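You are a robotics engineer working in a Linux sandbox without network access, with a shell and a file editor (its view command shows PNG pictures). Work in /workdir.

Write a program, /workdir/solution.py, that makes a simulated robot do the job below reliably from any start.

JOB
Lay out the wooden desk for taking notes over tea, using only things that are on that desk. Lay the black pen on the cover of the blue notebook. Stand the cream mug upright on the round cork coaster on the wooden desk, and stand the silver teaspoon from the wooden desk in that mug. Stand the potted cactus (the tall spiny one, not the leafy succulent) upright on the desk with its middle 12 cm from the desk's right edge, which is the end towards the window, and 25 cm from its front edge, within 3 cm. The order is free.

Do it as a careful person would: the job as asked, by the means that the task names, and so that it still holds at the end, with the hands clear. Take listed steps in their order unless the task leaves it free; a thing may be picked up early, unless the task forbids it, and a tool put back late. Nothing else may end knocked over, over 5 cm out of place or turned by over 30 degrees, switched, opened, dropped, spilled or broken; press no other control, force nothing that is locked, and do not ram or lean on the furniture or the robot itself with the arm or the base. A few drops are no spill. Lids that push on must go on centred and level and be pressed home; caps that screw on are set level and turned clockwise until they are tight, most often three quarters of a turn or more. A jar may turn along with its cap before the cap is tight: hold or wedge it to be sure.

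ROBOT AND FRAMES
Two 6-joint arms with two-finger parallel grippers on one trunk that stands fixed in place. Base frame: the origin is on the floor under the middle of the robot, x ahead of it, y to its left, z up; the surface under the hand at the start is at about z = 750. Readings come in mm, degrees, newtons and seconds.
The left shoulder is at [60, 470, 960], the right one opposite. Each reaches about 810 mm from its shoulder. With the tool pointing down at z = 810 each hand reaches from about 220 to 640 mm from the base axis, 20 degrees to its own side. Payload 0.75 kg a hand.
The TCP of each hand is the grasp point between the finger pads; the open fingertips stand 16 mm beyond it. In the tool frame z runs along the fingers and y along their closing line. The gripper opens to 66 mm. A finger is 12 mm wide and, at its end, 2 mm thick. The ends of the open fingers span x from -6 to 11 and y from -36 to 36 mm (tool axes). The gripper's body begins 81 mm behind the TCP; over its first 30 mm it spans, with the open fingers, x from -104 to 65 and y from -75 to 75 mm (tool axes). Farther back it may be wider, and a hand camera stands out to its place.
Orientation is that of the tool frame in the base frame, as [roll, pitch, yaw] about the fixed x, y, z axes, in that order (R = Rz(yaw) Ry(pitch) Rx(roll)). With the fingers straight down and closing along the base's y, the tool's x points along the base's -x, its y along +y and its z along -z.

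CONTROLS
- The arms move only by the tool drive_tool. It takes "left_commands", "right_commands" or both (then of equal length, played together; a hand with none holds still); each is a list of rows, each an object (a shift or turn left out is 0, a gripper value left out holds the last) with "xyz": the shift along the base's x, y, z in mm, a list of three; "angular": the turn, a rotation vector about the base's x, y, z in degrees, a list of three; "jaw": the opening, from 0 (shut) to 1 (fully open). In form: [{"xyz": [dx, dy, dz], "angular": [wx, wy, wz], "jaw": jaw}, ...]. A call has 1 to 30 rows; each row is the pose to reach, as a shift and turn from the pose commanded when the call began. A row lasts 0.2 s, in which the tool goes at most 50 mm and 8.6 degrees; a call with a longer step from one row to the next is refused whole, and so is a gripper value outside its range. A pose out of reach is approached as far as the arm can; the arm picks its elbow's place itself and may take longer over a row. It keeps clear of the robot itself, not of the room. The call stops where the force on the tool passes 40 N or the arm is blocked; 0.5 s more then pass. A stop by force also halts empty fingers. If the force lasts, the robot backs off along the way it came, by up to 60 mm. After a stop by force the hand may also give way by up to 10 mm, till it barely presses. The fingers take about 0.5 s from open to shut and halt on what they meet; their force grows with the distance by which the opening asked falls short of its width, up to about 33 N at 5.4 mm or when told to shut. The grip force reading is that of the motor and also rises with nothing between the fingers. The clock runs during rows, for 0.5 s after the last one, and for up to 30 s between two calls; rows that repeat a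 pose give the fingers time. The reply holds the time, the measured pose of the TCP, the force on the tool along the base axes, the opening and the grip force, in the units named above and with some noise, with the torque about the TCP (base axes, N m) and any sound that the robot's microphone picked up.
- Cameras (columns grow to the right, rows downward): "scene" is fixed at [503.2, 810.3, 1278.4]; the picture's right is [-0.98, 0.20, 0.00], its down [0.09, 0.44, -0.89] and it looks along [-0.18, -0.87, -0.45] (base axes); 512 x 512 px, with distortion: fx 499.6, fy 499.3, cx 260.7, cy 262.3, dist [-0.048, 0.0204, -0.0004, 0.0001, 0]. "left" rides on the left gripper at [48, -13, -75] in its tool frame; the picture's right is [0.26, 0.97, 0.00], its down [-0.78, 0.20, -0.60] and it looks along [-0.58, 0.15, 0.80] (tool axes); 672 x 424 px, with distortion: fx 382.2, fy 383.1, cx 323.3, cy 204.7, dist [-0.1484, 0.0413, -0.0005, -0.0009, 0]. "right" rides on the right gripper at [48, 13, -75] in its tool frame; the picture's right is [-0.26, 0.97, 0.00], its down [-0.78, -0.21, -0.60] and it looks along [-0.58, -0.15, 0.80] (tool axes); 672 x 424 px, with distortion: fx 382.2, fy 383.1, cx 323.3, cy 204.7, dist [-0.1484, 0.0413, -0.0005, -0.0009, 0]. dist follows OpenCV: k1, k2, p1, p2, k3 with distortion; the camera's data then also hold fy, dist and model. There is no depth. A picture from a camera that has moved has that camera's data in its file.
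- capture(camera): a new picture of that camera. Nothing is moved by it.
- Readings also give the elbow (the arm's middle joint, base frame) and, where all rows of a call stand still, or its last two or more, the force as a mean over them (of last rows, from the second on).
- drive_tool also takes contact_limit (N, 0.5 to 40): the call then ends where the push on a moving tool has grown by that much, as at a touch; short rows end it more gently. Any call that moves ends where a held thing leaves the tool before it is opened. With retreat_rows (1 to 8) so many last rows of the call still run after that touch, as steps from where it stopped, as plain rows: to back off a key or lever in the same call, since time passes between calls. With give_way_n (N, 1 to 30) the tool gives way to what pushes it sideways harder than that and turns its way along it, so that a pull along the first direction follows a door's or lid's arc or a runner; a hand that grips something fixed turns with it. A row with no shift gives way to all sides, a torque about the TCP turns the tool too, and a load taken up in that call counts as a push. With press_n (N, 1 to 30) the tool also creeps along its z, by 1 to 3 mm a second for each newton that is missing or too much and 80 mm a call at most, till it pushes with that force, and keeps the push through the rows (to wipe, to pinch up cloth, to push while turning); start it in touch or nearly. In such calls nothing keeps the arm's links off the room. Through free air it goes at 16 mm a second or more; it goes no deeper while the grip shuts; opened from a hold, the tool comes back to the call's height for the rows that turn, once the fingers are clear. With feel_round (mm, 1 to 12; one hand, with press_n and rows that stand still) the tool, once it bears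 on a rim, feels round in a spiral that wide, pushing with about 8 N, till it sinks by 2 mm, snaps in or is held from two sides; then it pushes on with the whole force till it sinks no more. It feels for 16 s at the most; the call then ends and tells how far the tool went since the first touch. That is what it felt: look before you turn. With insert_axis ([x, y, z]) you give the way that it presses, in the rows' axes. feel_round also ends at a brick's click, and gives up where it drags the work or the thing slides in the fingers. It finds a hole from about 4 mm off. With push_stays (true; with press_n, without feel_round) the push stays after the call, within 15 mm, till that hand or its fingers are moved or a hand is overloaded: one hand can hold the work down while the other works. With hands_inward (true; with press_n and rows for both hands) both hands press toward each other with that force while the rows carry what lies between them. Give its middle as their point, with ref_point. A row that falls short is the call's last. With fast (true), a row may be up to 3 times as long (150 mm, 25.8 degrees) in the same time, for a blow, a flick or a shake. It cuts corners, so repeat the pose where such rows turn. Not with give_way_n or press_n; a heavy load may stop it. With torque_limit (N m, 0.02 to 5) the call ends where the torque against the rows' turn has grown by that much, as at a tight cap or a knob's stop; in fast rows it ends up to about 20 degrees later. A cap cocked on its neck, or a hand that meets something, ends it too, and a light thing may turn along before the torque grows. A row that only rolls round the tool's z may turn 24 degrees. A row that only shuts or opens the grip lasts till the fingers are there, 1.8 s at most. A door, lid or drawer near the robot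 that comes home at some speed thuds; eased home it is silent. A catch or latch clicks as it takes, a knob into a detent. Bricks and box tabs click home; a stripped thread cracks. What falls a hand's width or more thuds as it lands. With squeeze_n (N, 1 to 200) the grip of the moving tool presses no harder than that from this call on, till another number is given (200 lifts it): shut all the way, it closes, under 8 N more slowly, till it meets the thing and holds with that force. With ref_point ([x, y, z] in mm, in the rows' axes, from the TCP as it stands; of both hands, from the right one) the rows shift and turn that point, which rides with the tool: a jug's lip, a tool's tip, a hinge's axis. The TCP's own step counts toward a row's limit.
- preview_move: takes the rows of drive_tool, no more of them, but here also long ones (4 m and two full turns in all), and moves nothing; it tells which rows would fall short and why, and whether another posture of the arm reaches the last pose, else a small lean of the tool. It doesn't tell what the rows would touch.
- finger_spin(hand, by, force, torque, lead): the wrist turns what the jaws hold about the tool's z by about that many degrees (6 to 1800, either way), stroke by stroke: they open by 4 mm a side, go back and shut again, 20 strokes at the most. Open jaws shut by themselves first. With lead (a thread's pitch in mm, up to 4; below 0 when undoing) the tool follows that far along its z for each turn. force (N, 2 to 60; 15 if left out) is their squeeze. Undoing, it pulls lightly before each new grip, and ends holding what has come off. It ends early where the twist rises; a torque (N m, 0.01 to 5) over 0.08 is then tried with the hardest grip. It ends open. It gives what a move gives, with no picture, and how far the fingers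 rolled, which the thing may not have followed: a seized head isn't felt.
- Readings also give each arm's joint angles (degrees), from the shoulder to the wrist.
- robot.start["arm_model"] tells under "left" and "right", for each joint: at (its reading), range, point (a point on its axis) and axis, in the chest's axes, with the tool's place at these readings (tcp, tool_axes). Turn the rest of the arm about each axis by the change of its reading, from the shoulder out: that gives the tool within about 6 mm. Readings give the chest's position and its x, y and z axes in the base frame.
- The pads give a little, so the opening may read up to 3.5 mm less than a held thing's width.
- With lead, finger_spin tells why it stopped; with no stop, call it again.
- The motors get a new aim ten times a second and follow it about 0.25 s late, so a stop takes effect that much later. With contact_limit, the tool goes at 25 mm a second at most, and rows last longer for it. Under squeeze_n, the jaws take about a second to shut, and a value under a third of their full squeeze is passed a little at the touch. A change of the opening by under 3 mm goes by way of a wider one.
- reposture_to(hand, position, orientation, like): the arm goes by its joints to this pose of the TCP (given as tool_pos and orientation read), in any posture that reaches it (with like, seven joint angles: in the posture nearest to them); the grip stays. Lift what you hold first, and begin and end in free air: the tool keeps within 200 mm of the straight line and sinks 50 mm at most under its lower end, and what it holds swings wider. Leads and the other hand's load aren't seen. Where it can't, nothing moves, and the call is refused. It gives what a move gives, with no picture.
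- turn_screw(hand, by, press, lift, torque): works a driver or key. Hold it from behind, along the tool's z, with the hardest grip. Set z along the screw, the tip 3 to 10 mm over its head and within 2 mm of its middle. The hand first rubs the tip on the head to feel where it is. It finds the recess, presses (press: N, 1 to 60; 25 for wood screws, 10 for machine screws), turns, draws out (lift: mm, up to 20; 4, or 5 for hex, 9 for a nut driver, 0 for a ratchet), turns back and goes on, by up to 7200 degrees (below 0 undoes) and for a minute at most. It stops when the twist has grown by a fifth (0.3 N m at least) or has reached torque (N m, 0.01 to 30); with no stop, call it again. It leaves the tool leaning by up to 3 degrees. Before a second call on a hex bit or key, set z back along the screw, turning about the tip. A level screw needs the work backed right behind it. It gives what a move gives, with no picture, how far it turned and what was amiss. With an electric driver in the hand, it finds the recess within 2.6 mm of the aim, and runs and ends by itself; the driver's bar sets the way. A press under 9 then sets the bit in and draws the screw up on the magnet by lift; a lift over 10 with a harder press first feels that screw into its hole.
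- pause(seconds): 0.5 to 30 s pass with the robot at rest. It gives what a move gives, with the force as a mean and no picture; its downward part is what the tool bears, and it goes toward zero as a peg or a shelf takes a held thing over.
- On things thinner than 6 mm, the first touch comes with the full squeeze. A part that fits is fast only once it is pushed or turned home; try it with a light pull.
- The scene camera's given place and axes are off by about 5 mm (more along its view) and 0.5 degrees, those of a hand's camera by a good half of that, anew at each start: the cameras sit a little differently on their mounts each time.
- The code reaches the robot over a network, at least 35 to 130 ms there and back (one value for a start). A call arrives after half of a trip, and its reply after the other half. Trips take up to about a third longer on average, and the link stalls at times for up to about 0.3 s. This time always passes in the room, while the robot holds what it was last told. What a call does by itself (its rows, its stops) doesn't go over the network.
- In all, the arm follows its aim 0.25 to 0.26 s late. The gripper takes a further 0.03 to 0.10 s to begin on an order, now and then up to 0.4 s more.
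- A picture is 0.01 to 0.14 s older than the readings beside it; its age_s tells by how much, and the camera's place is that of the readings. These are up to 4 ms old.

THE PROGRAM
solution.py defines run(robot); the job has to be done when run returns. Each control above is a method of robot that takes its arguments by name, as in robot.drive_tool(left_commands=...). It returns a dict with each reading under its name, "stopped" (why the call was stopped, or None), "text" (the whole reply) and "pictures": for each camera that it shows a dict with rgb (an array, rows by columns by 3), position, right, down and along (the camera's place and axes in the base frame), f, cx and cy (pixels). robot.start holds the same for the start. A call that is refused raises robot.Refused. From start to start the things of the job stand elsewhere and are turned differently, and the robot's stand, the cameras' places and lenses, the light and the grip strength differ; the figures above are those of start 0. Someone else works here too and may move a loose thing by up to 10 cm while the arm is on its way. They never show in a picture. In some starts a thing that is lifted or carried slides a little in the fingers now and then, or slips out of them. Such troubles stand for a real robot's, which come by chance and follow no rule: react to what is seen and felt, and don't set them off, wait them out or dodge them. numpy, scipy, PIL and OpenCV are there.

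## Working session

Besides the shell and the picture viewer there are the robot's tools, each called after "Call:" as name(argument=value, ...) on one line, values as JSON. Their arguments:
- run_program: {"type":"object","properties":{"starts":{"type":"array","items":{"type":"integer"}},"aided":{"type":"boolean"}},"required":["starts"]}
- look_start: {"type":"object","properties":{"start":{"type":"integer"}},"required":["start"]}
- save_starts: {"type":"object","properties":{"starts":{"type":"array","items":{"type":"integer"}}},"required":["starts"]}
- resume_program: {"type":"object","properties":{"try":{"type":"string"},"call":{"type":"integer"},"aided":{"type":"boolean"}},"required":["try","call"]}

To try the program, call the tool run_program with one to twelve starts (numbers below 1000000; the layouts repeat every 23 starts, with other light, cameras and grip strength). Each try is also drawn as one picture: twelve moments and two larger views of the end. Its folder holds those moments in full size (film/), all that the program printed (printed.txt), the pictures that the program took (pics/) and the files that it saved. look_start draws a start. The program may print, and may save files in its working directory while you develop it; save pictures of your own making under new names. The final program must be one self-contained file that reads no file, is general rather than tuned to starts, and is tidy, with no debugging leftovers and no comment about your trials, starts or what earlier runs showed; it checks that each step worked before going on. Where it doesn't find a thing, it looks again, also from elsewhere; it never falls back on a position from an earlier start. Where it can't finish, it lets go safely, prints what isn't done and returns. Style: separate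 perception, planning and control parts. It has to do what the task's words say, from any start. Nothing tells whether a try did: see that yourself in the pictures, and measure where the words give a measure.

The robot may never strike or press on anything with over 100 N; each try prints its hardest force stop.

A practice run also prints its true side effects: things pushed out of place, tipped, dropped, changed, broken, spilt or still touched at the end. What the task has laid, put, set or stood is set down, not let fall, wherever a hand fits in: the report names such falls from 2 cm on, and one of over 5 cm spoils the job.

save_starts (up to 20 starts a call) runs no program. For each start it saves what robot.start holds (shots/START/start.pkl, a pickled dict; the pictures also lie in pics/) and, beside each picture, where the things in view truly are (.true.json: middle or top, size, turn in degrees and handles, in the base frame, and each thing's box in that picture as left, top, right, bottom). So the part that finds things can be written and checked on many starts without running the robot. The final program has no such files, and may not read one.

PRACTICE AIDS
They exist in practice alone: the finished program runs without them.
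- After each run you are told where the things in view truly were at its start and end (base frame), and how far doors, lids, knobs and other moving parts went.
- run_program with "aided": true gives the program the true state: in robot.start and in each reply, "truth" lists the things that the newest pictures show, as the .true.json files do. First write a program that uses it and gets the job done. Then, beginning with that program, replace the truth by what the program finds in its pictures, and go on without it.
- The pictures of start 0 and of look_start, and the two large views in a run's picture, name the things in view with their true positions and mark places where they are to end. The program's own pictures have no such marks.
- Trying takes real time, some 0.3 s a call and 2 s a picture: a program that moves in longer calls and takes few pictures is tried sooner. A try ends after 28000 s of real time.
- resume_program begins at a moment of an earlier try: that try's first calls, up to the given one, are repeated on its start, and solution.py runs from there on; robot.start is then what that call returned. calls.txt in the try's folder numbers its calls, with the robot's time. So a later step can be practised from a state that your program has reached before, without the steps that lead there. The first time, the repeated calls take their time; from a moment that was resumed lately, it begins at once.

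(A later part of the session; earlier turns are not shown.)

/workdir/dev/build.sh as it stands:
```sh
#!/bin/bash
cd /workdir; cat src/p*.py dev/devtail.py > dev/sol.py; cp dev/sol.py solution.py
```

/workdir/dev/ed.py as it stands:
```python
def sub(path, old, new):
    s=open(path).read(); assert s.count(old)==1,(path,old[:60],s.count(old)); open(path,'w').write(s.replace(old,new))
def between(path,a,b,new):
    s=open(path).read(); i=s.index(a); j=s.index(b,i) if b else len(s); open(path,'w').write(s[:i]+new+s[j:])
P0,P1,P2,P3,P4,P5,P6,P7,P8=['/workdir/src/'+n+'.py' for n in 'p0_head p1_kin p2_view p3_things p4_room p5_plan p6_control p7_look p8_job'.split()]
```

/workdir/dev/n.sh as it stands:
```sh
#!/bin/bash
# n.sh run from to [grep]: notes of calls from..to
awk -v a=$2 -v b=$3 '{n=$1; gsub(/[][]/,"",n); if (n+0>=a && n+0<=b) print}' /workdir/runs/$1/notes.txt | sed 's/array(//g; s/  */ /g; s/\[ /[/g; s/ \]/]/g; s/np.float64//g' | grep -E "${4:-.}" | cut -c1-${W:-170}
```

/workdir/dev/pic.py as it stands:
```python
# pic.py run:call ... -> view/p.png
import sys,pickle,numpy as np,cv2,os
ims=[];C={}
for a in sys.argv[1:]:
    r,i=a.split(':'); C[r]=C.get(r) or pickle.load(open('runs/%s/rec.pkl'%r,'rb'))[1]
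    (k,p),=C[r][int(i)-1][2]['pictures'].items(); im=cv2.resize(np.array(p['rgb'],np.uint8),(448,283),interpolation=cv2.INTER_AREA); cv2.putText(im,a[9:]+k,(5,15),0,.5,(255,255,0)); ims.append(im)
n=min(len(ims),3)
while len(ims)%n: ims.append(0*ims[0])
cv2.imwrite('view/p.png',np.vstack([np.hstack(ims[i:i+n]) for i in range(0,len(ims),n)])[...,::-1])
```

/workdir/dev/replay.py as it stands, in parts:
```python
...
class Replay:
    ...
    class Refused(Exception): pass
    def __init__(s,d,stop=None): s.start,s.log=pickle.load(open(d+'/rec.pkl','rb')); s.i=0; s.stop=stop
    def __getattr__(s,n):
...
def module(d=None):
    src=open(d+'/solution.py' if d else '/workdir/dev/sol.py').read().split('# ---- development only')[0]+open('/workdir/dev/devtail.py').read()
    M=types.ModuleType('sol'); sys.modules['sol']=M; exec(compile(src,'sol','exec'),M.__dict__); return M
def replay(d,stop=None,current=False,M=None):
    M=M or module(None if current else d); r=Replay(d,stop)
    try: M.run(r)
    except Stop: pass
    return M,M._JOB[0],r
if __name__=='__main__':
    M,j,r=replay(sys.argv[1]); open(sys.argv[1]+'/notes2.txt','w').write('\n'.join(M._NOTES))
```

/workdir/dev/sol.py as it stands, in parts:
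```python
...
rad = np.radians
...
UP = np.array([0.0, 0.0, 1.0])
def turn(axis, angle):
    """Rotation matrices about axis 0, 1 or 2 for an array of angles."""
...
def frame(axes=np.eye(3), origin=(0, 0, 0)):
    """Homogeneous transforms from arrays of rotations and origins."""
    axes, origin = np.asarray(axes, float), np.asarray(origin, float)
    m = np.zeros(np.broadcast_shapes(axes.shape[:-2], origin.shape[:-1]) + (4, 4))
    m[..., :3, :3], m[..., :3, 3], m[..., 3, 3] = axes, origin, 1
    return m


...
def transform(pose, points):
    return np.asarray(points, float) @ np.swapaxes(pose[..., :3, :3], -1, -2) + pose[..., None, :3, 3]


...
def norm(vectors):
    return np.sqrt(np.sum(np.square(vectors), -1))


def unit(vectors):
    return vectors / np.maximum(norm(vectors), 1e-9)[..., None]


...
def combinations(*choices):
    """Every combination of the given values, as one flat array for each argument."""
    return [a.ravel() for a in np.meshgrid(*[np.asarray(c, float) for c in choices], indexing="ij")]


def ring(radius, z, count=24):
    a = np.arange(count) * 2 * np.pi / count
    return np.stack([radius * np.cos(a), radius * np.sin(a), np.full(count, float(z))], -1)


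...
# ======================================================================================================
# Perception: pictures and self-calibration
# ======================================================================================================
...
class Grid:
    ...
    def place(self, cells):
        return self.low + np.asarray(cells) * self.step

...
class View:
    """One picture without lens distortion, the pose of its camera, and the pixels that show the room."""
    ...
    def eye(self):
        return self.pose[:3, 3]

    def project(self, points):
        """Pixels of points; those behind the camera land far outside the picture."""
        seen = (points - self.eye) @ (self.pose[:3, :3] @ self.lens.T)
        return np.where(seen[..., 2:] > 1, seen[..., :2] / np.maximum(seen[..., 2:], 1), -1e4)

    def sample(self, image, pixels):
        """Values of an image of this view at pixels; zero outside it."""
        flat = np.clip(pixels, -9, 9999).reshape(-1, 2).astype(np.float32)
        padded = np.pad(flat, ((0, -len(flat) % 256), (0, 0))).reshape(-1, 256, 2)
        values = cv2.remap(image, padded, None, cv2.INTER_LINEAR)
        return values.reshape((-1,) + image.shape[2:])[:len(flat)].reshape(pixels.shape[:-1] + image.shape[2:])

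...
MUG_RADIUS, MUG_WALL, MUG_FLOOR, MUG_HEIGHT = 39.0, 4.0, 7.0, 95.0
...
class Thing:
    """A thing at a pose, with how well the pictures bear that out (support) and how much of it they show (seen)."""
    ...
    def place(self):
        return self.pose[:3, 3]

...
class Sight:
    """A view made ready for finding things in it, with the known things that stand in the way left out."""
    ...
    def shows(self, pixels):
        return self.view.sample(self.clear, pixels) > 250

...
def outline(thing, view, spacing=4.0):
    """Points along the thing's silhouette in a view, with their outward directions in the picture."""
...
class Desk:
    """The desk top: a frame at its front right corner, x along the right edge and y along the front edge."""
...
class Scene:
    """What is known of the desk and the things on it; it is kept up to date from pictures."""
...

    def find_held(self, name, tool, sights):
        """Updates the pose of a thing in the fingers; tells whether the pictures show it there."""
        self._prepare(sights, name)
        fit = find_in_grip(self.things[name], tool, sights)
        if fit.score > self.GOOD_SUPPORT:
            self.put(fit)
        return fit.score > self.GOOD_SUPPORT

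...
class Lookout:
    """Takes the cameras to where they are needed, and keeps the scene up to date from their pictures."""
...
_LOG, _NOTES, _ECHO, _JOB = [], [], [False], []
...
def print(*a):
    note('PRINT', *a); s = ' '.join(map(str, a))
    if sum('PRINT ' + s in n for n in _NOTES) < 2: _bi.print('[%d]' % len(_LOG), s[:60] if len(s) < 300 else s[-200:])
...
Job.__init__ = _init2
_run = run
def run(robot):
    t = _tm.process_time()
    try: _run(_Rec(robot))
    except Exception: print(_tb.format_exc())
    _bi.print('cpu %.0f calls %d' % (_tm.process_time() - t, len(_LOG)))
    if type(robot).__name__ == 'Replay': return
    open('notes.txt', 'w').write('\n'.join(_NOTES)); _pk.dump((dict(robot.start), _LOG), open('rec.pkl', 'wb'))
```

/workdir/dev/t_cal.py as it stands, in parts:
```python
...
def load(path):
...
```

Call:
run_program(starts=[20,11,3,4,8,15], aided=true)

```text
start 20: the program ran to its end; ended at 393 s after 189 calls; force stops 0; side effects: none; picture: runs/014_start20/film.png
truly, at the start (base frame, mm): potted cactus middle [597.0, -306.0, 811.0], turned -44.0 degrees; desk window end top [320.0, -180.0, 750.0], turned -90.0 degrees; pen middle [264.0, -60.0, 755.0], turned -163.0 degrees; notebook middle [338.0, 207.0, 756.0], turned 168.0 degrees; mug middle [590.0, -112.0, 797.0], turned 68.0 degrees; coaster top [440.0, -120.0, 756.0], turned -90.0 degrees; teaspoon middle [246.0, -179.0, 757.0], turned -23.0 degrees; coaster middle [440.0, -120.0, 753.0], turned -90.0 degrees; night mode button middle [675.0, -139.0, 888.0], slid to -0.0 (shut 0.0, open 1.0); monitor power button middle [675.0, -139.0, 865.0], slid to -0.0 (shut 0.0, open 1.0)
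truly, at the end (base frame, mm): potted cactus middle [422.0, -261.0, 811.0], turned -46.0 degrees; desk window end top [320.0, -180.0, 750.0], turned -90.0 degrees; pen middle [337.0, 203.0, 768.0], turned -102.0 degrees; notebook middle [338.0, 207.0, 756.0], turned 168.0 degrees; mug middle [439.0, -101.0, 803.0], turned 106.0 degrees; teaspoon middle [464.0, -119.0, 826.0], turned -177.0 degrees; mouse battery cover middle [618.0, 298.0, 778.0], turned -102.0 degrees
truly, parts that move: night mode button slides from 0 (shut) to 1 (open) mm: -0 at the start, -0 to -0 on the way, -0 at the end; monitor power button slides from 0 (shut) to 1 (open) mm: -0 at the start, -0 to -0 on the way, -0 at the end; main mouse button slides from 0 (shut) to 1 (open) mm: -0 at the start, -0 to -0 on the way, -0 at the end; scroll wheel turns from 0 (shut) to 360 (open) degrees: -0 at the start, -0 to -0 on the way, -0 at the end; menu mouse button slides from 0 (shut) to 1 (open) mm: -0 at the start, -0 to -0 on the way, -0 at the end; second shift key slides from 0 (shut) to 1 (open) mm: -0 at the start, -0 to -0 on the way, -0 at the end; touchpad slides from 0 (shut) to 1 (open) mm: -0 at the start, -0 to -0 on the way, -0 at the end; monitor screen turns from 0 (shut) to 20 (open) degrees: -0.1 at the start, -0.1 to -0.1 on the way, -0.1 at the end
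[65] mug: things have been moved
cpu 90 calls 189

start 11: the program ran to its end; ended at 352 s after 188 calls; force stops 0; side effects: none; picture: runs/014_start11/film.png
truly, at the start (base frame, mm): potted cactus middle [614.0, -136.0, 811.0], turned 25.0 degrees; desk window end top [370.0, -80.0, 750.0], turned -90.0 degrees; pen middle [441.0, 92.0, 755.0], turned -175.0 degrees; notebook middle [436.0, 324.0, 756.0], turned -1.0 degrees; mug middle [642.0, 88.0, 797.0], turned 149.0 degrees; coaster top [465.0, 5.0, 756.0], turned -98.0 degrees; teaspoon middle [309.0, -139.0, 757.0], turned -105.0 degrees; coaster middle [465.0, 5.0, 753.0], turned -98.0 degrees; night mode button middle [725.0, -39.0, 888.0], slid to -0.0 (shut 0.0, open 1.0)
truly, at the end (base frame, mm): potted cactus middle [472.0, -168.0, 811.0], turned 38.0 degrees; desk window end top [370.0, -80.0, 750.0], turned -90.0 degrees; pen middle [439.0, 320.0, 768.0], turned -91.0 degrees; notebook middle [436.0, 324.0, 756.0], turned -1.0 degrees; mug middle [476.0, 16.0, 803.0], turned 51.0 degrees; coaster top [467.0, 3.0, 756.0], turned -98.0 degrees; teaspoon middle [482.0, 9.0, 825.0], turned -165.0 degrees
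truly, parts that move: night mode button slides from 0 (shut) to 1 (open) mm: -0 at the start, -0 to -0 on the way, -0 at the end; menu mouse button slides from 0 (shut) to 1 (open) mm: -0 at the start, -0 to -0 on the way, -0 at the end; main mouse button slides from 0 (shut) to 1 (open) mm: -0 at the start, -0 to -0 on the way, -0 at the end; scroll wheel turns from 0 (shut) to 360 (open) degrees: -0 at the start, -0 to -0 on the way, -0 at the end; monitor power button slides from 0 (shut) to 1 (open) mm: -0 at the start, -0 to -0 on the way, -0 at the end; monitor screen turns from 0 (shut) to 20 (open) degrees: -0.1 at the start, -0.1 to -0.1 on the way, -0.1 at the end; monitor neck turns from 0 (shut) to -30 (open) degrees: 0 at the start, 0 to 0 on the way, 0 at the end
[41] pen: it has been moved
[88] mug: stopped in row 10 (left hand): the held thing left the 
cpu 76 calls 188

start 3: the program ran to its end; ended at 349 s after 174 calls; force stops 1, the hardest at 40 N; side effects: none; picture: runs/014_start3/film.png
truly, at the start (base frame, mm): potted cactus middle [677.0, -183.0, 811.0], turned -178.0 degrees; desk window end top [370.0, -130.0, 750.0], turned -90.0 degrees; pen middle [302.0, -33.0, 755.0], turned -37.0 degrees; notebook middle [367.0, 252.0, 756.0], turned -38.0 degrees; mug middle [624.0, 73.0, 797.0], turned -113.0 degrees; coaster top [490.0, -70.0, 756.0], turned -90.0 degrees; teaspoon middle [401.0, -266.0, 757.0], turned -85.0 degrees; coaster middle [490.0, -70.0, 753.0], turned -90.0 degrees
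truly, at the end (base frame, mm): potted cactus middle [467.0, -216.0, 811.0], turned -118.0 degrees; desk window end top [370.0, -130.0, 750.0], turned -90.0 degrees; pen middle [384.0, 245.0, 768.0], turned 51.0 degrees; notebook middle [367.0, 252.0, 756.0], turned -38.0 degrees; mug middle [481.0, -86.0, 803.0], turned -129.0 degrees; coaster top [490.0, -71.0, 756.0], turned -90.0 degrees; teaspoon middle [494.0, -50.0, 826.0], turned -107.0 degrees
truly, parts that move: main mouse button slides from 0 (shut) to 1 (open) mm: -0 at the start, -0 to -0 on the way, -0 at the end; menu mouse button slides from 0 (shut) to 1 (open) mm: -0 at the start, -0 to -0 on the way, -0 at the end; scroll wheel turns from 0 (shut) to 360 (open) degrees: -0 at the start, -0 to -0 on the way, -0 at the end; night mode button slides from 0 (shut) to 1 (open) mm: -0 at the start, -0 to -0 on the way, -0 at the end; monitor power button slides from 0 (shut) to 1 (open) mm: -0 at the start, -0 to -0 on the way, -0 at the end; monitor screen turns from 0 (shut) to 20 (open) degrees: -0.1 at the start, -0.1 to -0.1 on the way, -0.1 at the end; monitor neck turns from 0 (shut) to -30 (open) degrees: 0 at the start, 0 to 0 on the way, 0 at the end
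cpu 74 calls 174

start 4: the program ran to its end; ended at 338 s after 173 calls; force stops 2, the hardest at 55 N; side effects: none; picture: runs/014_start4/film.png
truly, at the start (base frame, mm): potted cactus middle [572.0, -268.0, 811.0], turned -82.0 degrees; desk window end top [320.0, -130.0, 750.0], turned -90.0 degrees; pen middle [304.0, 8.0, 755.0], turned 179.0 degrees; notebook middle [416.0, 270.0, 756.0], turned -22.0 degrees; mug middle [565.0, -20.0, 797.0], turned -147.0 degrees; coaster top [320.0, -62.0, 756.0], turned -179.0 degrees; teaspoon middle [312.0, -279.0, 757.0], turned 99.0 degrees; coaster middle [320.0, -62.0, 753.0], turned -179.0 degrees; night mode button middle [675.0, -89.0, 888.0], slid to -0.0 (shut 0.0, open 1.0); monitor power button middle [675.0, -89.0, 865.0], slid to -0.0 (shut 0.0, open 1.0)
truly, at the end (base frame, mm): potted cactus middle [423.0, -212.0, 811.0], turned -41.0 degrees; desk window end top [320.0, -130.0, 750.0], turned -90.0 degrees; pen middle [409.0, 251.0, 768.0], turned -111.0 degrees; notebook middle [416.0, 270.0, 756.0], turned -22.0 degrees; mug middle [313.0, -80.0, 803.0], turned -118.0 degrees; coaster top [320.0, -62.0, 756.0], turned -179.0 degrees; teaspoon middle [420.0, -96.0, 757.0], turned -152.0 degrees; mouse battery cover middle [618.0, 348.0, 778.0], turned -102.0 degrees
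truly, parts that move: night mode button slides from 0 (shut) to 1 (open) mm: -0 at the start, -0 to -0 on the way, -0 at the end; monitor power button slides from 0 (shut) to 1 (open) mm: -0 at the start, -0 to -0 on the way, -0 at the end; main mouse button slides from 0 (shut) to 1 (open) mm: -0 at the start, -0 to -0 on the way, -0 at the end; scroll wheel turns from 0 (shut) to 360 (open) degrees: -0 at the start, -0 to -0 on the way, -0 at the end; menu mouse button slides from 0 (shut) to 1 (open) mm: -0 at the start, -0 to -0 on the way, -0 at the end; left arrow key slides from 0 (shut) to 1 (open) mm: -0 at the start, -0 to -0 on the way, -0 at the end; home key slides from 0 (shut) to 1 (open) mm: -0 at the start, -0 to -0 on the way, -0 at the end; second control key slides from 0 (shut) to 1 (open) mm: -0 at the start, -0 to -0 on the way, -0 at the end
[105] spoon: the fingers do not hold it
cpu 75 calls 173

start 8: the program ran to its end; ended at 316 s after 165 calls; force stops 1, the hardest at 40 N; side effects: none; picture: runs/014_start8/film.png
truly, at the start (base frame, mm): potted cactus middle [711.0, -217.0, 811.0], turned -56.0 degrees; desk window end top [370.0, -80.0, 750.0], turned -90.0 degrees; pen middle [346.0, 107.0, 755.0], turned -3.0 degrees; notebook middle [342.0, 255.0, 756.0], turned 113.0 degrees; mug middle [639.0, 167.0, 797.0], turned 177.0 degrees; coaster top [490.0, -20.0, 756.0], turned -90.0 degrees; teaspoon middle [361.0, -20.0, 757.0], turned -57.0 degrees; coaster middle [490.0, -20.0, 753.0], turned -90.0 degrees
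truly, at the end (base frame, mm): potted cactus middle [472.0, -166.0, 811.0], turned 19.0 degrees; desk window end top [370.0, -80.0, 750.0], turned -90.0 degrees; pen middle [342.0, 255.0, 767.0], turned 23.0 degrees; notebook middle [342.0, 255.0, 756.0], turned 113.0 degrees; mug middle [472.0, -15.0, 803.0], turned 160.0 degrees; coaster top [490.0, -20.0, 756.0], turned -90.0 degrees; teaspoon middle [507.0, -27.0, 825.0], turned 165.0 degrees
truly, parts that move: menu mouse button slides from 0 (shut) to 1 (open) mm: -0 at the start, -0 to -0 on the way, -0 at the end; main mouse button slides from 0 (shut) to 1 (open) mm: -0 at the start, -0 to -0 on the way, -0 at the end; scroll wheel turns from 0 (shut) to 360 (open) degrees: -0 at the start, -0 to -0 on the way, -0 at the end; night mode button slides from 0 (shut) to 1 (open) mm: -0 at the start, -0 to -0 on the way, -0 at the end; monitor power button slides from 0 (shut) to 1 (open) mm: -0 at the start, -0 to -0 on the way, -0 at the end; monitor screen turns from 0 (shut) to 20 (open) degrees: -0.1 at the start, -0.1 to -0.1 on the way, -0.1 at the end; monitor neck turns from 0 (shut) to -30 (open) degrees: 0 at the start, 0 to 0 on the way, 0 at the end
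cpu 66 calls 165

start 15: the program ran to its end; ended at 327 s after 169 calls; force stops 0; side effects: none; picture: runs/014_start15/film.png
truly, at the start (base frame, mm): potted cactus middle [755.0, -292.0, 811.0], turned -59.0 degrees; desk window end top [370.0, -130.0, 750.0], turned -90.0 degrees; pen middle [328.0, -49.0, 755.0], turned -13.0 degrees; notebook middle [331.0, 240.0, 756.0], turned 156.0 degrees; mug middle [616.0, 38.0, 797.0], turned -67.0 degrees; coaster top [490.0, -70.0, 756.0], turned -90.0 degrees; teaspoon middle [286.0, -105.0, 757.0], turned -3.0 degrees; coaster middle [490.0, -70.0, 753.0], turned -90.0 degrees
truly, at the end (base frame, mm): potted cactus middle [471.0, -216.0, 811.0], turned 23.0 degrees; desk window end top [370.0, -130.0, 750.0], turned -90.0 degrees; pen middle [335.0, 243.0, 768.0], turned 65.0 degrees; notebook middle [331.0, 240.0, 756.0], turned 156.0 degrees; mug middle [486.0, -88.0, 803.0], turned -108.0 degrees; coaster top [490.0, -71.0, 756.0], turned -90.0 degrees; teaspoon middle [510.0, -74.0, 825.0], turned 164.0 degrees
truly, parts that move: main mouse button slides from 0 (shut) to 1 (open) mm: -0 at the start, -0 to -0 on the way, -0 at the end; menu mouse button slides from 0 (shut) to 1 (open) mm: -0 at the start, -0 to -0 on the way, -0 at the end; scroll wheel turns from 0 (shut) to 360 (open) degrees: -0 at the start, -0 to -0 on the way, -0 at the end; night mode button slides from 0 (shut) to 1 (open) mm: -0 at the start, -0 to -0 on the way, -0 at the end; monitor power button slides from 0 (shut) to 1 (open) mm: -0 at the start, -0 to -0 on the way, -0 at the end; monitor screen turns from 0 (shut) to 20 (open) degrees: -0.1 at the start, -0.1 to -0.1 on the way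, -0.1 at the end; monitor neck turns from 0 (shut) to -30 (open) degrees: 0 at the start, 0 to 0 on the way, 0 at the end
[71] mug: the fingers do not hold it
cpu 67 calls 169
```

```bash
cd /workdir && cat > dev/f.sh <<'E'
#!/bin/bash
W=${W:-170} /workdir/dev/n.sh "$@" | sed 's/run .* lag/lag/' | grep -v -E 'TRACE $|still there\? [a-z]* 0.6'
E
chmod +x dev/f.sh; dev/f.sh 014_start4 97 140; dev/f.sh 014_start4 141 999 'standing|FORCE|spoon'; grep -h "standing spoon" runs/01[34]*/notes.txt | awk '{printf "%.2f/%.1f ", $(NF-1), $NF}'
```

```text
[97] moved right miss [-1.88 -1.72 -1.69] lag [0.45 0.97 0.01 -0.53 -0.15 0.85] F [7.3, 1.4, -9.9] 
[98] moved right miss [-0.58 -1.72 -1.49] lag [0.07 0.99 0.35 -0.24 0.21 0.52] F [3.6, 0.1, -8.5] 
[99] moved right miss [-0.18 -1.22 -0.79] lag [0.03 0.87 0.64 -0.29 -0.33 0.19] F [-0.3, -1.2, -8.4] 
[100] moved right miss [-1.08 -0.12 -0.09] lag [0.09 -0.83 0.97 -0.1 -0.57 0.35] F [-9.3, -2.0, 4.9] 
[101] still there? spoon 0.12 0.88 0.41 [0. 1. 0.]
[102] moved right miss [1.75 -1.05 3.] lag [-0.22 -1.42 0.94 -0.78 0.26 0.53] F [-12.8, -8.9, 19.4] 
[102] grasp miss [1.79 -1.03 0.55] [-0.86 1.6 -1.13]
[103] TRUE teaspoon [310.0, -278.0, 757.0] yaw 101.0 tilt 18 was [312.0, -279.0, 757.0]
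[104] TRUE teaspoon [308.0, -278.0, 757.0] yaw 102.0 tilt 20 was [310.0, -278.0, 757.0]
[104] gripped spoon 7.7 [-2.76 -0.86 0.49]
[105] TRUE held spoon [302.0, -279.0, 757.0] off [-4.4 4.7 -9.9] in tool [-0.2 -3.3 11.4] tilt 18 believed 1 gap 0.0
[105] moved right miss [-4.11 -1.14 -1.47] lag [0.18 1.21 0.32 -0.65 -0.19 0.45] F [10.5, 2.3, -11.7] 
[105] PRINT spoon: the fingers do not hold it
[106] TRUE held spoon [302.0, -279.0, 757.0] off [-4.1 4.8 -10.] in tool [-0.2 -3. 11.5] tilt 18 believed 1 gap 0.0
[108] moved right miss [-2.02 -1.46 -4.66] lag [0.09 2.08 1.24 -0.17 -0.46 -0.1] F [-3.6, 1.4, -10.7] 
[110] moved right miss [-0.18 0.12 -6.52] lag [0.13 0.71 0.84 -0.39 -0.11 0.07] F [-13.3, -2.1, -2.0] 
[111] relocate spoon [306. -284. 750.] [([304.3, -281.3, 750.]), 0.46, 0.68, 1.0), ([305.2, -285.6, 750.]), 0.33, 0.67, 1.0), ([312.5, -311.1, 750.]), 0.17, 0.36, 1.0), (
[111] plan spoon ('right', 2.88)
[112] moved right miss [0.74 -0.53 1.4] lag [-0.05 2.24 0.16 -0.34 0.26 0.08] F [15.0, 0.7, -1.8] 
[113] relocate spoon [304. -281. 750.] [([305.5, -281.6, 750.]), 0.46, 0.68, 1.0), ([305.1, -281.1, 750.]), 0.34, 0.68, 1.0), ([313.3, -311. , 750.]), 0.19, 0.38, 1.0), (
[114] moved right miss [0.85 2.39 0.29] lag [0.59 0.52 0.07 -0.55 -0.19 1.18] F [4.1, -0.1, 7.0] 
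[114] pick right tilt 20.0 [-42.08 0. 15.75] 2.9
[115] confirm spoon [-0.7 -0.1 0.] 0.5 0.84 0.43
[116] moved right miss [0.68 -3.3 1.03] lag [-0.37 0.3 0.01 -1.3 0.21 1.47] F [2.6, -0.6, 5.8] 
[117] moved right miss [-0.12 0.8 -0.87] lag [-0.3 0.45 0.19 -0.47 -0.1 0.38] F [3.9, 0.3, 6.6] 
[118] still there? spoon 0.12 0.89 0.47 [0.1 -0.1 0.]
[119] moved right miss [-0.51 -0.86 2.87] lag [-0.6 -0.03 0.78 -1.06 0.78 0.84] F [-11.4, -12.2, 26.5] 
[119] grasp miss [-0.49 -0.82 0.32] [-0.53 -0.66 -0.54]
[120] gripped spoon 7.0 [0.39 0.55 0.42]
[121] TRUE held spoon [302.0, -278.0, 768.0] off [-3.3 2.5 0.6] in tool [3.2 -2.6 0.6] tilt 18 believed 0 gap 6.8
[121] moved right miss [-0.14 1.21 -1.18] lag [-0.39 2.31 0.6 0.08 -0.19 -0.1] F [2.1, -0.2, -10.6] 
[122] TRUE held spoon [303.0, -280.0, 788.0] off [-3.5 2.5 0.9] in tool [3.4 -2.8 0.3] tilt 21 believed 0 gap 6.7
[122] moved right miss [0.96 -0.85 0.59] lag [-0.11 2.16 0.89 0.13 -0.3 -0.18] F [0.5, 1.6, -11.6] 
[123] TRUE held spoon [312.0, -42.0, 933.0] off [-0.4 1.5 -0.7] in tool [-0.4 0. 1.6] tilt 74 believed 70 gap 6.7
[123] moved right miss [-4.85 -2.91 -0.13] lag [-0.12 -0.61 3.14 0.83 -1.6 -0.88] F [-11.5, -11.0, -2.0] 
[125] TRUE held spoon [312.0, -41.0, 933.0] off [-0.5 1.5 -0.9] in tool [-0.3 0.1 1.8] tilt 74 believed 71 gap 6.7
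[125] moved left miss [-0.14 -0.77 1.38] lag [0.4 0.66 0.67 -0.61 -0.06 1.81] F [1.9, 0.5, 4.8] 
[126] in grip [(0.54, 0.7, 2, 4), (0.68, 0.49, 23, 18), (0.66, 0.5, 11, 13), (0.67, 0.49, 28, 20), (0.65, 0.57, 45, 38)]
[126] relocate mug [323. -66. 756.] [([323.2, -65.7, 756.]), 0.49, 0.69, 0.88), ([323.3, -65.6, 756.]), 0.35, 0.69, 0.89), ([311.9, -46.5, 756.]), 0.17, 0.27, 0.89), ([32
[127] TRUE held spoon [320.0, -60.0, 938.0] off [1.5 -15.2 0.3] in tool [12.5 2.2 -8.4] tilt 57 believed 76 gap 6.7
[127] moved right miss [0.21 1.95 1.42] lag [-0.06 -0.38 1.05 0.35 -0.87 -0.47] F [-11.3, -13.8, -4.8] 
[128] TRUE held spoon [327.0, -81.0, 860.0] off [5.7 -24.2 16.7] in tool [11.8 0.8 -27.5] tilt 93 believed 76 gap 1.4
[128] moved right miss [-0.11 0.27 1.84] lag [0.1 -0.77 0.12 -0. -0.43 -0.41] F [2.9, 2.7, 6.0] 
[128] put miss 9 [-0.12 0.31 1.95]
[129] TRUE held spoon [327.0, -82.0, 854.0] off [6.7 -25.4 24.3] in tool [8.8 0.4 -34.7] tilt 90 believed 76 gap 1.4
[129] moved right miss [-0.6 0.54 -0.68] lag [0.28 -0.61 0.26 -0.08 -0.8 0.02] F [3.9, 3.4, 7.3] 
[129] put miss -2 [-0.61 0.55 -0.63]
[130] TRUE held spoon [327.0, -82.0, 854.0] off [7.3 -25.3 24.6] in tool [8.7 -0.1 -35.] tilt 90 believed 76 gap 1.4
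[131] TRUE held spoon [420.0, -96.0, 757.0] off [100.2 -39.2 -72.4] in tool [88.3 -91.8 24.3] tilt 13 believed 76 gap 19.4
[132] moved right miss [-1.37 1.55 8.55] lag [0.52 1.6 1.04 -0.15 -1.05 0.05] F [-1.6, 0.1, -9.2] 
[134] moved right miss [-1.31 0.49 -0.27] lag [0.21 -0.29 0.64 -0.48 -0.41 0.] F [-11.1, -13.7, -3.0] 
[135] standing spoon [318.57 -94.9 824.53] 0.5908179090628384 1.0
[135] plan cactus ('right', 1.57)
[136] moved left miss [2.4 2.1 -3.6] lag [0.04 2.17 1.08 -0.47 -0.88 -0.81] F [1.0, -1.9, -7.5] 
[137] moved right miss [-1.48 -1.97 -0.83] lag [0.07 -0.13 0.66 0.57 0.21 -0.39] F [-17.8, -0.6, -1.1] 
[138] relocate cactus [574. -270. 750.] [([573.4, -269. , 750.]), 0.41, 0.68, 1.0), ([573.2, -268.9, 750.]), 0.34, 0.69, 1.0), ([573.2, -269. , 750.]), 0.28, 0.69, 1.0), 
[139] moved right miss [-0.63 -0.47 -1.88] lag [0.16 -0.32 0.71 0.46 -0.6 -0.68] F [3.9, -0.4, 4.6] 
[139] pick right tilt 50.0 [0.6 3.41 34.01] 1.2
[140] confirm cactus [0.3 -0.6 0.] 0.0 0.7 0.75
[171] standing spoon [347.38 -76.4 820.58] 0.7342807535213755 1.0
0.73/1.0 0.76/1.0 0.77/1.0 0.77/1.0 0.76/1.0 0.72/1.0 0.66/1.0 0.69/1.0 0.69/1.0 0.73/1.0 0.75/1.0 0.70/1.0 0.73/1.0 0.76/1.0 0.75/1.0 0.59/1.0 0.73/1.0 0.74/1.0 0.72/1.0 
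```

```bash
cd /workdir && python dev/pic.py 014_start4:118 014_start4:124 014_start4:126 014_start4:135 014_start4:171 014_start4:169; grep -n -i stopped runs/014_start4/calls.txt runs/014_start3/calls.txt runs/014_start8/calls.txt | head; grep -H FORCE runs/014*/notes.txt
```

```text
runs/014_start4/notes.txt:[73] FORCE STOP [43.0]
```

View /workdir/view/p.png

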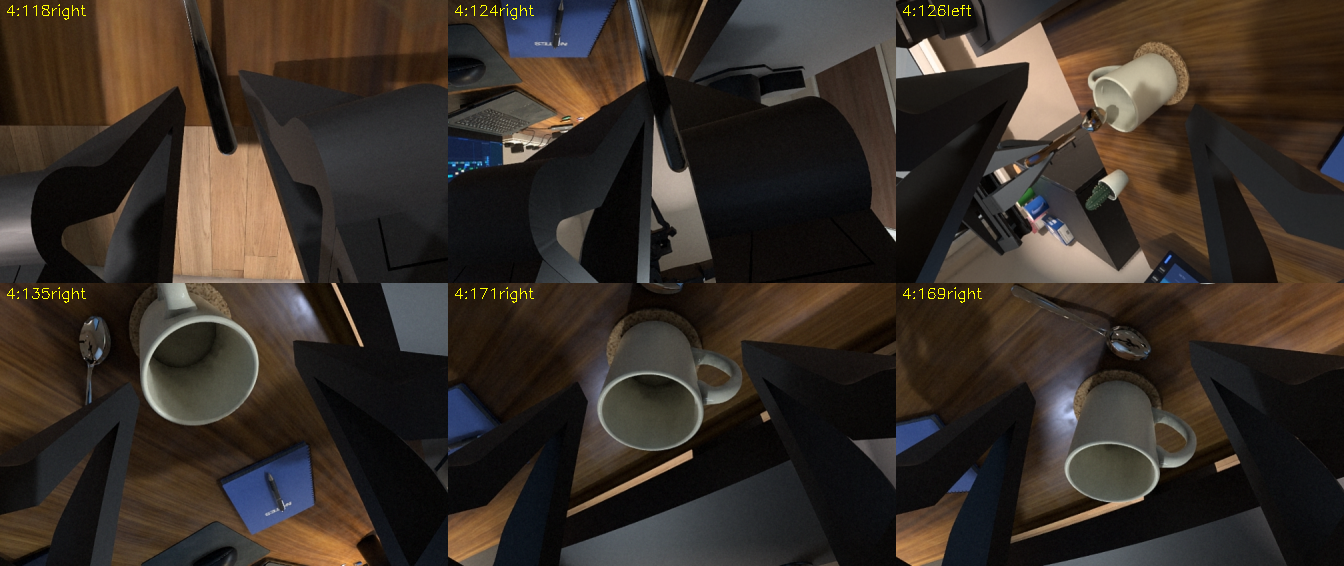

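```bash
cd /workdir && python - <<'E'
import sys; sys.path.insert(0,'dev')
from ed import *
sub('dev/devtail.py','_run = run\n','''_CALLS, _SIGHTS = [], {}
def _tap(n):
    f = getattr(Scene, n)
    def g(s, *a):
        ids = []
        for x in next(x for x in a if isinstance(x, list) and (not x or isinstance(x[0], Sight))):
            ids.append(x.view.call); _SIGHTS[x.view.call] = (x.view.camera, x.view.pose, np.packbits(x.view.clear > 0), _JOB[0].lookout.casts[x.view.camera])
        tr = {t['name']: t for l in _LOG[-4:] if not isinstance(l[2], str) for t in l[2].get('truth', ()) if 'centre' in t and t['centre'][1] > -700}
        before = {k: t.pose for k, t in s.things.items()}; r = f(s, *a)
        _CALLS.append(dict(call=len(_LOG), fn=n, name=a[0], tool=a[1] if n == 'find_held' else None, ids=ids, before=before, after={k: t.pose for k, t in s.things.items()}, desk=s.desk.pose, truth=tr, result=r))
        return r
    setattr(Scene, n, g)
for _n in ('relocate', 'confirm', 'find_held'): _tap(_n)
_vo = Lookout.view_of
def _vo2(s, c, *a, **k): v = _vo(s, c, *a, **k); v.call = len(_LOG) or c; return v
Lookout.view_of = _vo2
_run = run
''')
sub('dev/devtail.py',"    if type(robot).__name__ == 'Replay': return\n","    if type(robot).__name__ == 'Replay': return\n    _pk.dump((_CALLS, _SIGHTS), open('taps.pkl', 'wb'))\n")
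sub('dev/replay.py',"open(sys.argv[1]+'/notes2.txt','w').write('\\n'.join(M._NOTES))","pickle.dump((M._CALLS,M._SIGHTS),open(sys.argv[1]+'/taps.pkl','wb'))")
E
ls -d runs/01[34]_* | xargs -P2 -n1 sh -c 'OMP_NUM_THREADS=1 python dev/replay.py $0 | tail -1'
cat > dev/taps.py <<'E'
import sys,pickle,glob,time; sys.path.insert(0,'/workdir/dev')
from sol import *
import sol
from builtins import print
class Run:
    def __init__(s,d): s.d=d; s.start,s.log=pickle.load(open(d+'/rec.pkl','rb')); s.calls,s.S=pickle.load(open(d+'/taps.pkl','rb'))
    def sight(s,i):
        cam,pose,clear,cast=s.S[i]; v=View(cam,(s.start if isinstance(i,str) else s.log[i-1][2])['pictures'][cam]); v.pose=pose; v.call=i
        v.clear=np.unpackbits(clear)[:v.clear.size].reshape(v.clear.shape)*np.uint8(255); return Sight(v,cast)
    def scene(s,c):
        sc=Scene(); sc.desk=Desk(c['desk'],[1,1]); sc.things={k:Thing(k,p) for k,p in c['before'].items()}; return sc
def runs(pat='runs/*'):
    for f in sorted(glob.glob(pat+'/taps.pkl')): yield Run(f[:-9])
for n in ('relocate','confirm','find_held'): setattr(Scene,n,getattr(Scene,n).__closure__[0].cell_contents)
def crop(sight,centre,things=(),half=90,size=250,text=''):
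    v=sight.view; c=v.project(np.array([centre]))[0]; h=min(half*v.lens[0,0]/max((centre-v.eye)@v.pose[:3,2],30),260); k=size/(2*h)
    im=v.rgb.copy(); im=(255*(im/255.)**.7).astype(np.uint8); im[...,2][sight.clear==0]|=64
    im=cv2.warpAffine(im,np.array([[k,0,-k*(c[0]-h)],[0,k,-k*(c[1]-h)]]),(size,size),flags=cv2.INTER_CUBIC)
    for t,col in zip(things,((0,255,0),(255,0,0),(0,255,255))):
        for p in (v.project(outline(t,v,8)[0])-c+h)*k: cv2.circle(im,(int(p[0]),int(p[1])),0,col,-1)
    cv2.putText(im,text,(3,12),0,.4,(255,255,0)); return im
def sheet(ims,n=6,path='view/q.png'):
    ims=list(ims)
    while len(ims)%n: ims.append(0*ims[0])
    cv2.imwrite(path,np.vstack([np.hstack(ims[i:i+n]) for i in range(0,len(ims),n)])[...,::-1])
E
dev/build.sh
```

```text
cpu 90 calls 232
cpu 69 calls 176
cpu 226 calls 428
cpu 92 calls 201
cpu 59 calls 150
cpu 76 calls 188
cpu 69 calls 169
cpu 98 calls 189
cpu 84 calls 174
cpu 86 calls 173
cpu 75 calls 165
```

```bash
cd /workdir && cat > /tmp/a.py <<'E'
import sys; sys.path.insert(0,'dev')
from taps import *
A=[];B=[]
for r in runs():
    for c in r.calls:
        if c['name']!='spoon': continue
        t0,t1=Thing('spoon',c['before']['spoon']),Thing('spoon',c['after']['spoon'])
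        if c['fn']=='find_held' and len(A)<12: A.append(crop(r.sight(c['ids'][-1]),t0.place,(t1,),size=220,text='%s:%d'%(r.d[5:],c['call'])))
        if c['fn']=='relocate' and t1.pose[2,0]<-.5 and len(B)<18: B.append(crop(r.sight(c['ids'][-1]),c['after']['mug'][:3,3]+[0,0,90],(),size=220,text='%s:%d'%(r.d[5:],c['call'])))
sheet(A+B)
E
python /tmp/a.py
```

```text
(no output)
```

View /workdir/view/q.png

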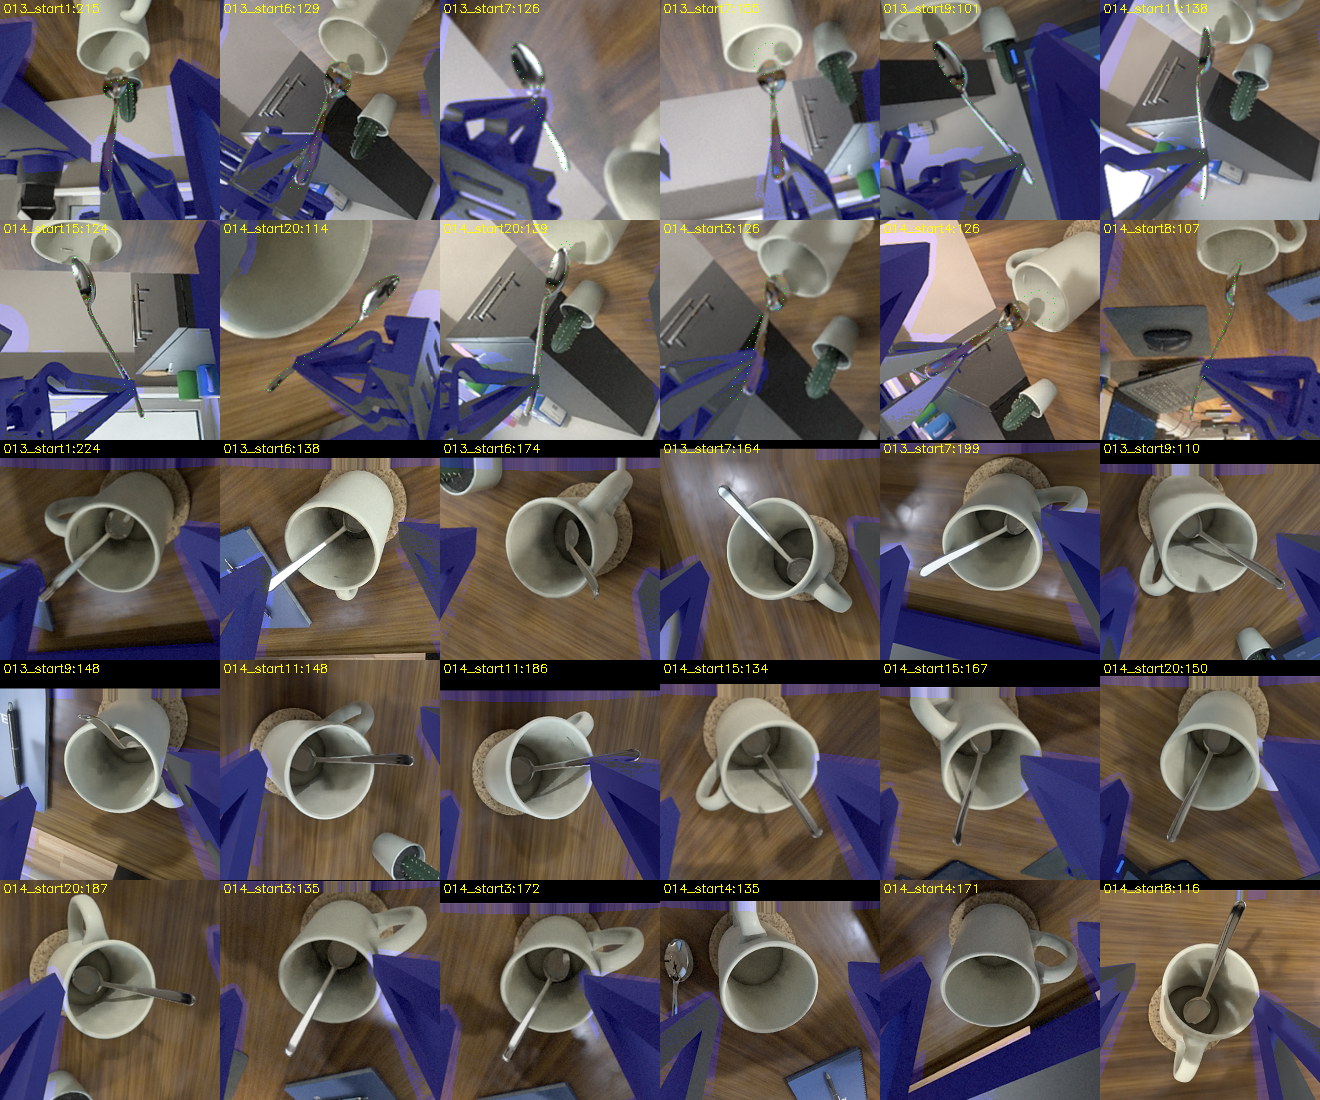

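```bash
cd /workdir && cat > /tmp/e.py <<'E'
import sys; sys.path.insert(0,'dev')
from ed import *
between(P3,"def find_spoon_in(",None,'''def thin_line_evidence(sight, points, direction):
    """How much points look like the middle of a thin line that runs in a direction, and which of them are shown."""
    view = sight.view
    across = unit(np.cross(direction, points - view.eye))
    pixels = [view.project(points + offset * across) for offset in (-7, 7, -1.2, 1.2)]
    left, right, *middles = [view.sample(sight.shades, p) / [0.16, 0.07, 0.12] for p in pixels]
    ridge = np.max([np.sum((middle - left) * (middle - right), -1) for middle in middles], 0).clip(0) ** 2
    return ridge / (1 + ridge), sight.shows(pixels[0]) & sight.shows(pixels[1])


def find_spoon_in(mug, sights):
    """The spoon as it would lean in the mug, where a thin line shows best both in the opening and beyond the rim."""
    heading, swerve, lean = combinations(rad(np.arange(0, 360, 3)), rad(np.arange(-36, 37, 9)), rad(np.arange(18, 43, 4)))
    rim = mug.place + MUG_HEIGHT * UP
    poses = frame(turn(2, heading + swerve) @ turn(1, np.pi / 2 - lean), rim - 32 * turn(2, heading)[..., 0])
    line = transform(poses, [(x, 0, 0) for x in range(-32, 56, 4)])
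    total, count = 0.0, 0.0
    for sight in sights:
        rays = sight.view.eye - line
        off_centre = norm(line + rays * (rim[2] - line[..., 2:]) / rays[..., 2:] - rim)
        evidence, shown = thin_line_evidence(sight, line, poses[:, None, :3, 0])
        zones = shown & [off_centre < MUG_RADIUS - 10, (off_centre > MUG_RADIUS + 4) & (line[..., 2] > rim[2])]
        total, count = total + np.sum(zones * evidence, -1), count + zones.sum(-1)
    votes = np.sqrt(np.prod(total / (count + 2), 0))
    return Thing("spoon", poses[np.argmax(votes)] @ frame(origin=(36, 0, -5)), support=votes.max())
''')
E
python /tmp/e.py; dev/build.sh; cat > dev/sp1.py <<'E'
from taps import *
P=[];N=[];P2=[];N2=[]
for r in runs(*sys.argv[1:]):
    prev=None
    for c in r.calls:
        if c['fn']!='relocate' or c['name'] not in('spoon','mug') or len(c['ids'])>5 or 'mug' not in c['truth']: continue
        mug=Thing('mug',c['after']['mug']); sp=c['truth'].get('teaspoon'); s=r.sight(c['ids'][-1])
        if sp and sp['centre'][2]>845 or not s.shows(s.view.project(mug.place[None]+[0,0,90]))[0]: continue
        pos=bool(sp) and sp['centre'][2]>800; t=time.time(); f=find_spoon_in(mug,[s]); t=time.time()-t
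        (P if pos else N).append('%.2f'%f.support+('/%.0f'%norm(f.place-sp['centre']) if pos else '')+(r.d[5:]+':%d'%c['call'] if (f.support<.45 if pos else f.support>.33) else ''))
        if prev and prev[0]==pos and norm(prev[1].place-mug.place)<4: (P2 if pos else N2).append('%.2f'%find_spoon_in(mug,[s,prev[2]]).support)
        prev=pos,mug,s
for x in P,N,P2,N2: print(*sorted(x),'\n')
print(t)
E
python dev/sp1.py
```

```text
0.64/8 0.65/12 0.67/19 0.69/29 0.70/18 0.71/25 0.72/8 0.75/14 0.75/9 0.76/11 0.76/19 0.76/9 0.77/9 0.78/10 0.78/14 0.78/14 0.80/13 0.80/8 0.80/9 0.81/13 0.81/15 0.81/15 0.81/19 0.81/20 0.82/11 0.82/21 

0.00 0.02 0.14 0.18 0.32 0.39014_start11:123 0.41014_start11:97 0.42014_start11:76 0.43014_start15:107 0.45014_start20:63 0.50014_start4:90 0.51013_start20:139 0.51013_start6:94 0.51014_start3:71 0.52014_start20:69 0.53014_start15:77 0.55014_start20:71 0.55014_start3:110 0.56013_start20:68 0.56013_start6:68 0.57014_start8:60 0.58013_start9:86 0.58014_start20:97 0.59013_start20:202 0.59013_start20:227 0.59013_start20:230 0.59013_start20:90 0.60013_start20:312 0.60013_start20:424 0.60014_start4:169 0.61013_start20:187 0.62013_start20:200 0.62013_start9:59 0.63013_start20:172 0.64013_start1:81 0.64014_start15:58 0.64014_start15:79 0.64014_start20:73 0.65013_start1:104 0.66014_start4:171 0.67014_start8:88 0.69013_start20:185 0.69013_start20:62 0.69014_start4:61 0.70013_start20:88 0.70013_start7:109 0.70013_start7:78 0.71014_start4:135 0.73013_start20:70 0.73014_start11:93 

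0.66 0.71 0.78 0.80 0.81 0.82 0.82 0.82 0.83 0.84 0.84 0.85 0.86 0.86 0.89 0.89 

0.32 0.44 0.46 0.49 0.54 0.58 0.59 0.60 0.60 0.64 0.64 0.66 0.66 0.68 0.70 0.71 0.72 0.72 0.73 0.74 

0.0565798282623291
```

```bash
cd /workdir && cat > /tmp/a.py <<'E'
import sys; sys.path.insert(0,'dev')
from taps import *
A=[]
for a in sys.argv[1:]:
    d,i=a.split(':'); r=Run('runs/'+d); c=[c for c in r.calls if c['call']==int(i)][0]; mug=Thing('mug',c['after']['mug']); s=r.sight(c['ids'][-1]); f=find_spoon_in(mug,[s])
    A.append(crop(s,mug.place+[0,0,90],(f,mug),half=75,size=330,text=a))
sheet(A,4)
E
python /tmp/a.py 014_start11:93 013_start20:70 014_start4:135 013_start7:78
```

```text
(no output)
```

View /workdir/view/q.png

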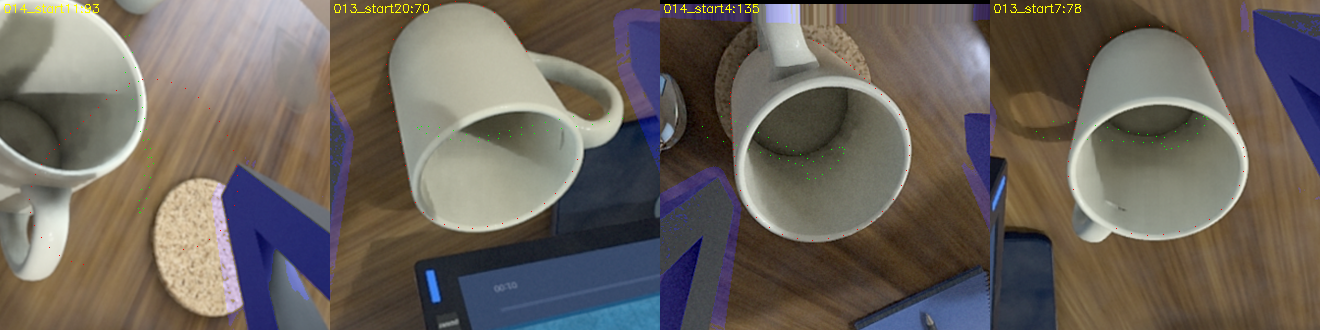

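```bash
cd /workdir && cat > /tmp/e.py <<'E'
import sys; sys.path.insert(0,'dev')
from ed import *
between(P3,"def thin_line_evidence(",None,'''def stands_out(middle, left, right, contrast):
    """How much shades differ in the same way from those on both sides, from 0 to 1."""
    ridge = np.sum((middle - left) * (middle - right) / np.square(contrast), -1).clip(0) ** 2
    return ridge / (1 + ridge)


def rim_breaks(centre, sight):
    """For each second degree round the mug's rim, how much it looks crossed by something."""
    pixels = sight.view.project(centre + [ring(MUG_RADIUS - inset, 0, 180) for inset in (1, 2, 3)])
    shades, shown = sight.view.sample(sight.shades, pixels).mean(0), sight.shows(pixels[1])
    return np.where(shown, stands_out(shades, np.roll(shades, 6, 0), np.roll(shades, -6, 0), (0.15, 0.05, 0.07)), 0.3)


def find_spoon_in(mug, sights):
    """The spoon as it would lean in the mug, where a thin line best shows in the opening, across the rim and beyond."""
    heading, swerve, lean = combinations(rad(np.arange(0, 360, 2)), rad(np.arange(-36, 37, 6)), rad(np.arange(18, 43, 3)))
    rim, along = mug.place + MUG_HEIGHT * UP, np.arange(-32, 56, 3)
    poses = frame(turn(2, heading + swerve) @ turn(1, np.pi / 2 - lean), rim - 32 * turn(2, heading)[..., 0])
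    line, beside = transform(poses, np.outer(along, (1, 0, 0))), np.interp(along, (-15, 30), (6.5, 4.2))[:, None]
    total, count, breaks = 0.0, 0.0, []
    for sight in sights:
        view = sight.view
        across = beside * unit(np.cross(poses[:, None, :3, 0], line - view.eye))
        points = np.array([line, line - across, line + across])
        pixels = view.project(points)
        at_rim = (points + (view.eye - points) * (rim[2] - points[..., 2:]) / (view.eye[2] - points[..., 2:]) - rim)[..., :2]
        inside, beyond = (norm(at_rim) < MUG_RADIUS - 6).all(0), (norm(at_rim) > MUG_RADIUS + 1).all(0) & (along < 0)
        zones, shades = sight.shows(pixels).all(0) & [inside, beyond], view.sample(sight.shades, pixels)
        total += np.sum(zones * [stands_out(*shades, (0.16, 0.07, 0.12)), stands_out(*shades, (0.4, 0.1, 0.2))], -1)
        count += zones.sum(-1)
        crossing = at_rim[0, np.arange(len(line)), np.argmin(np.abs(norm(at_rim[0]) - MUG_RADIUS + 2)[:, along < 3], 1)]
        breaks.append(rim_breaks(rim, sight)[np.round(np.degrees(np.arctan2(*crossing.T[::-1])) / 2).astype(int)])
    votes = np.cbrt(np.prod(total / (count + 3), 0) * np.mean(breaks, 0))
    return Thing("spoon", poses[np.argmax(votes)] @ frame(origin=(36, 0, -5)), support=votes.max())
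''')
sub('dev/sp1.py',"or 'mug' not in c['truth']:","or 'mug' not in c['truth'] or norm(c['after']['mug'][:2,3]-c['truth']['mug']['centre'][:2])>28:")
E
python /tmp/e.py; dev/build.sh; python dev/sp1.py
```

```text
0.09/15014_start11:184 0.18/28013_start6:172 0.21/18014_start11:186 0.24/8014_start8:161 0.48/10 0.60/7 0.63/7 0.71/16 0.74/13 0.75/15 0.77/13 0.79/12 0.80/12 0.80/15 0.80/9 0.81/13 0.81/13 0.82/11 0.83/12 0.84/15 0.85/10 0.85/21 0.85/21 0.86/13 0.86/14 0.86/14 

0.00 0.00 0.00 0.01 0.01 0.01 0.01 0.01 0.01 0.02 0.02 0.02 0.02 0.02 0.02 0.02 0.03 0.03 0.03 0.04 0.05 0.05 0.05 0.08 0.08 0.09 0.09 0.09 0.10 0.11 0.11 0.11 0.11 0.13 0.13 0.16 0.16 0.18 0.18 0.19 0.22 0.22 0.24 0.25 0.27 0.28 0.38014_start15:79 0.44013_start20:139 

0.26 0.54 0.63 0.66 0.67 0.75 0.78 0.79 0.81 0.81 0.81 0.83 0.83 0.89 0.89 0.90 

0.01 0.01 0.02 0.02 0.04 0.06 0.10 0.13 0.14 0.14 0.19 0.20 0.22 0.23 0.24 0.24 0.28 0.29 0.29 

0.31547975540161133
```

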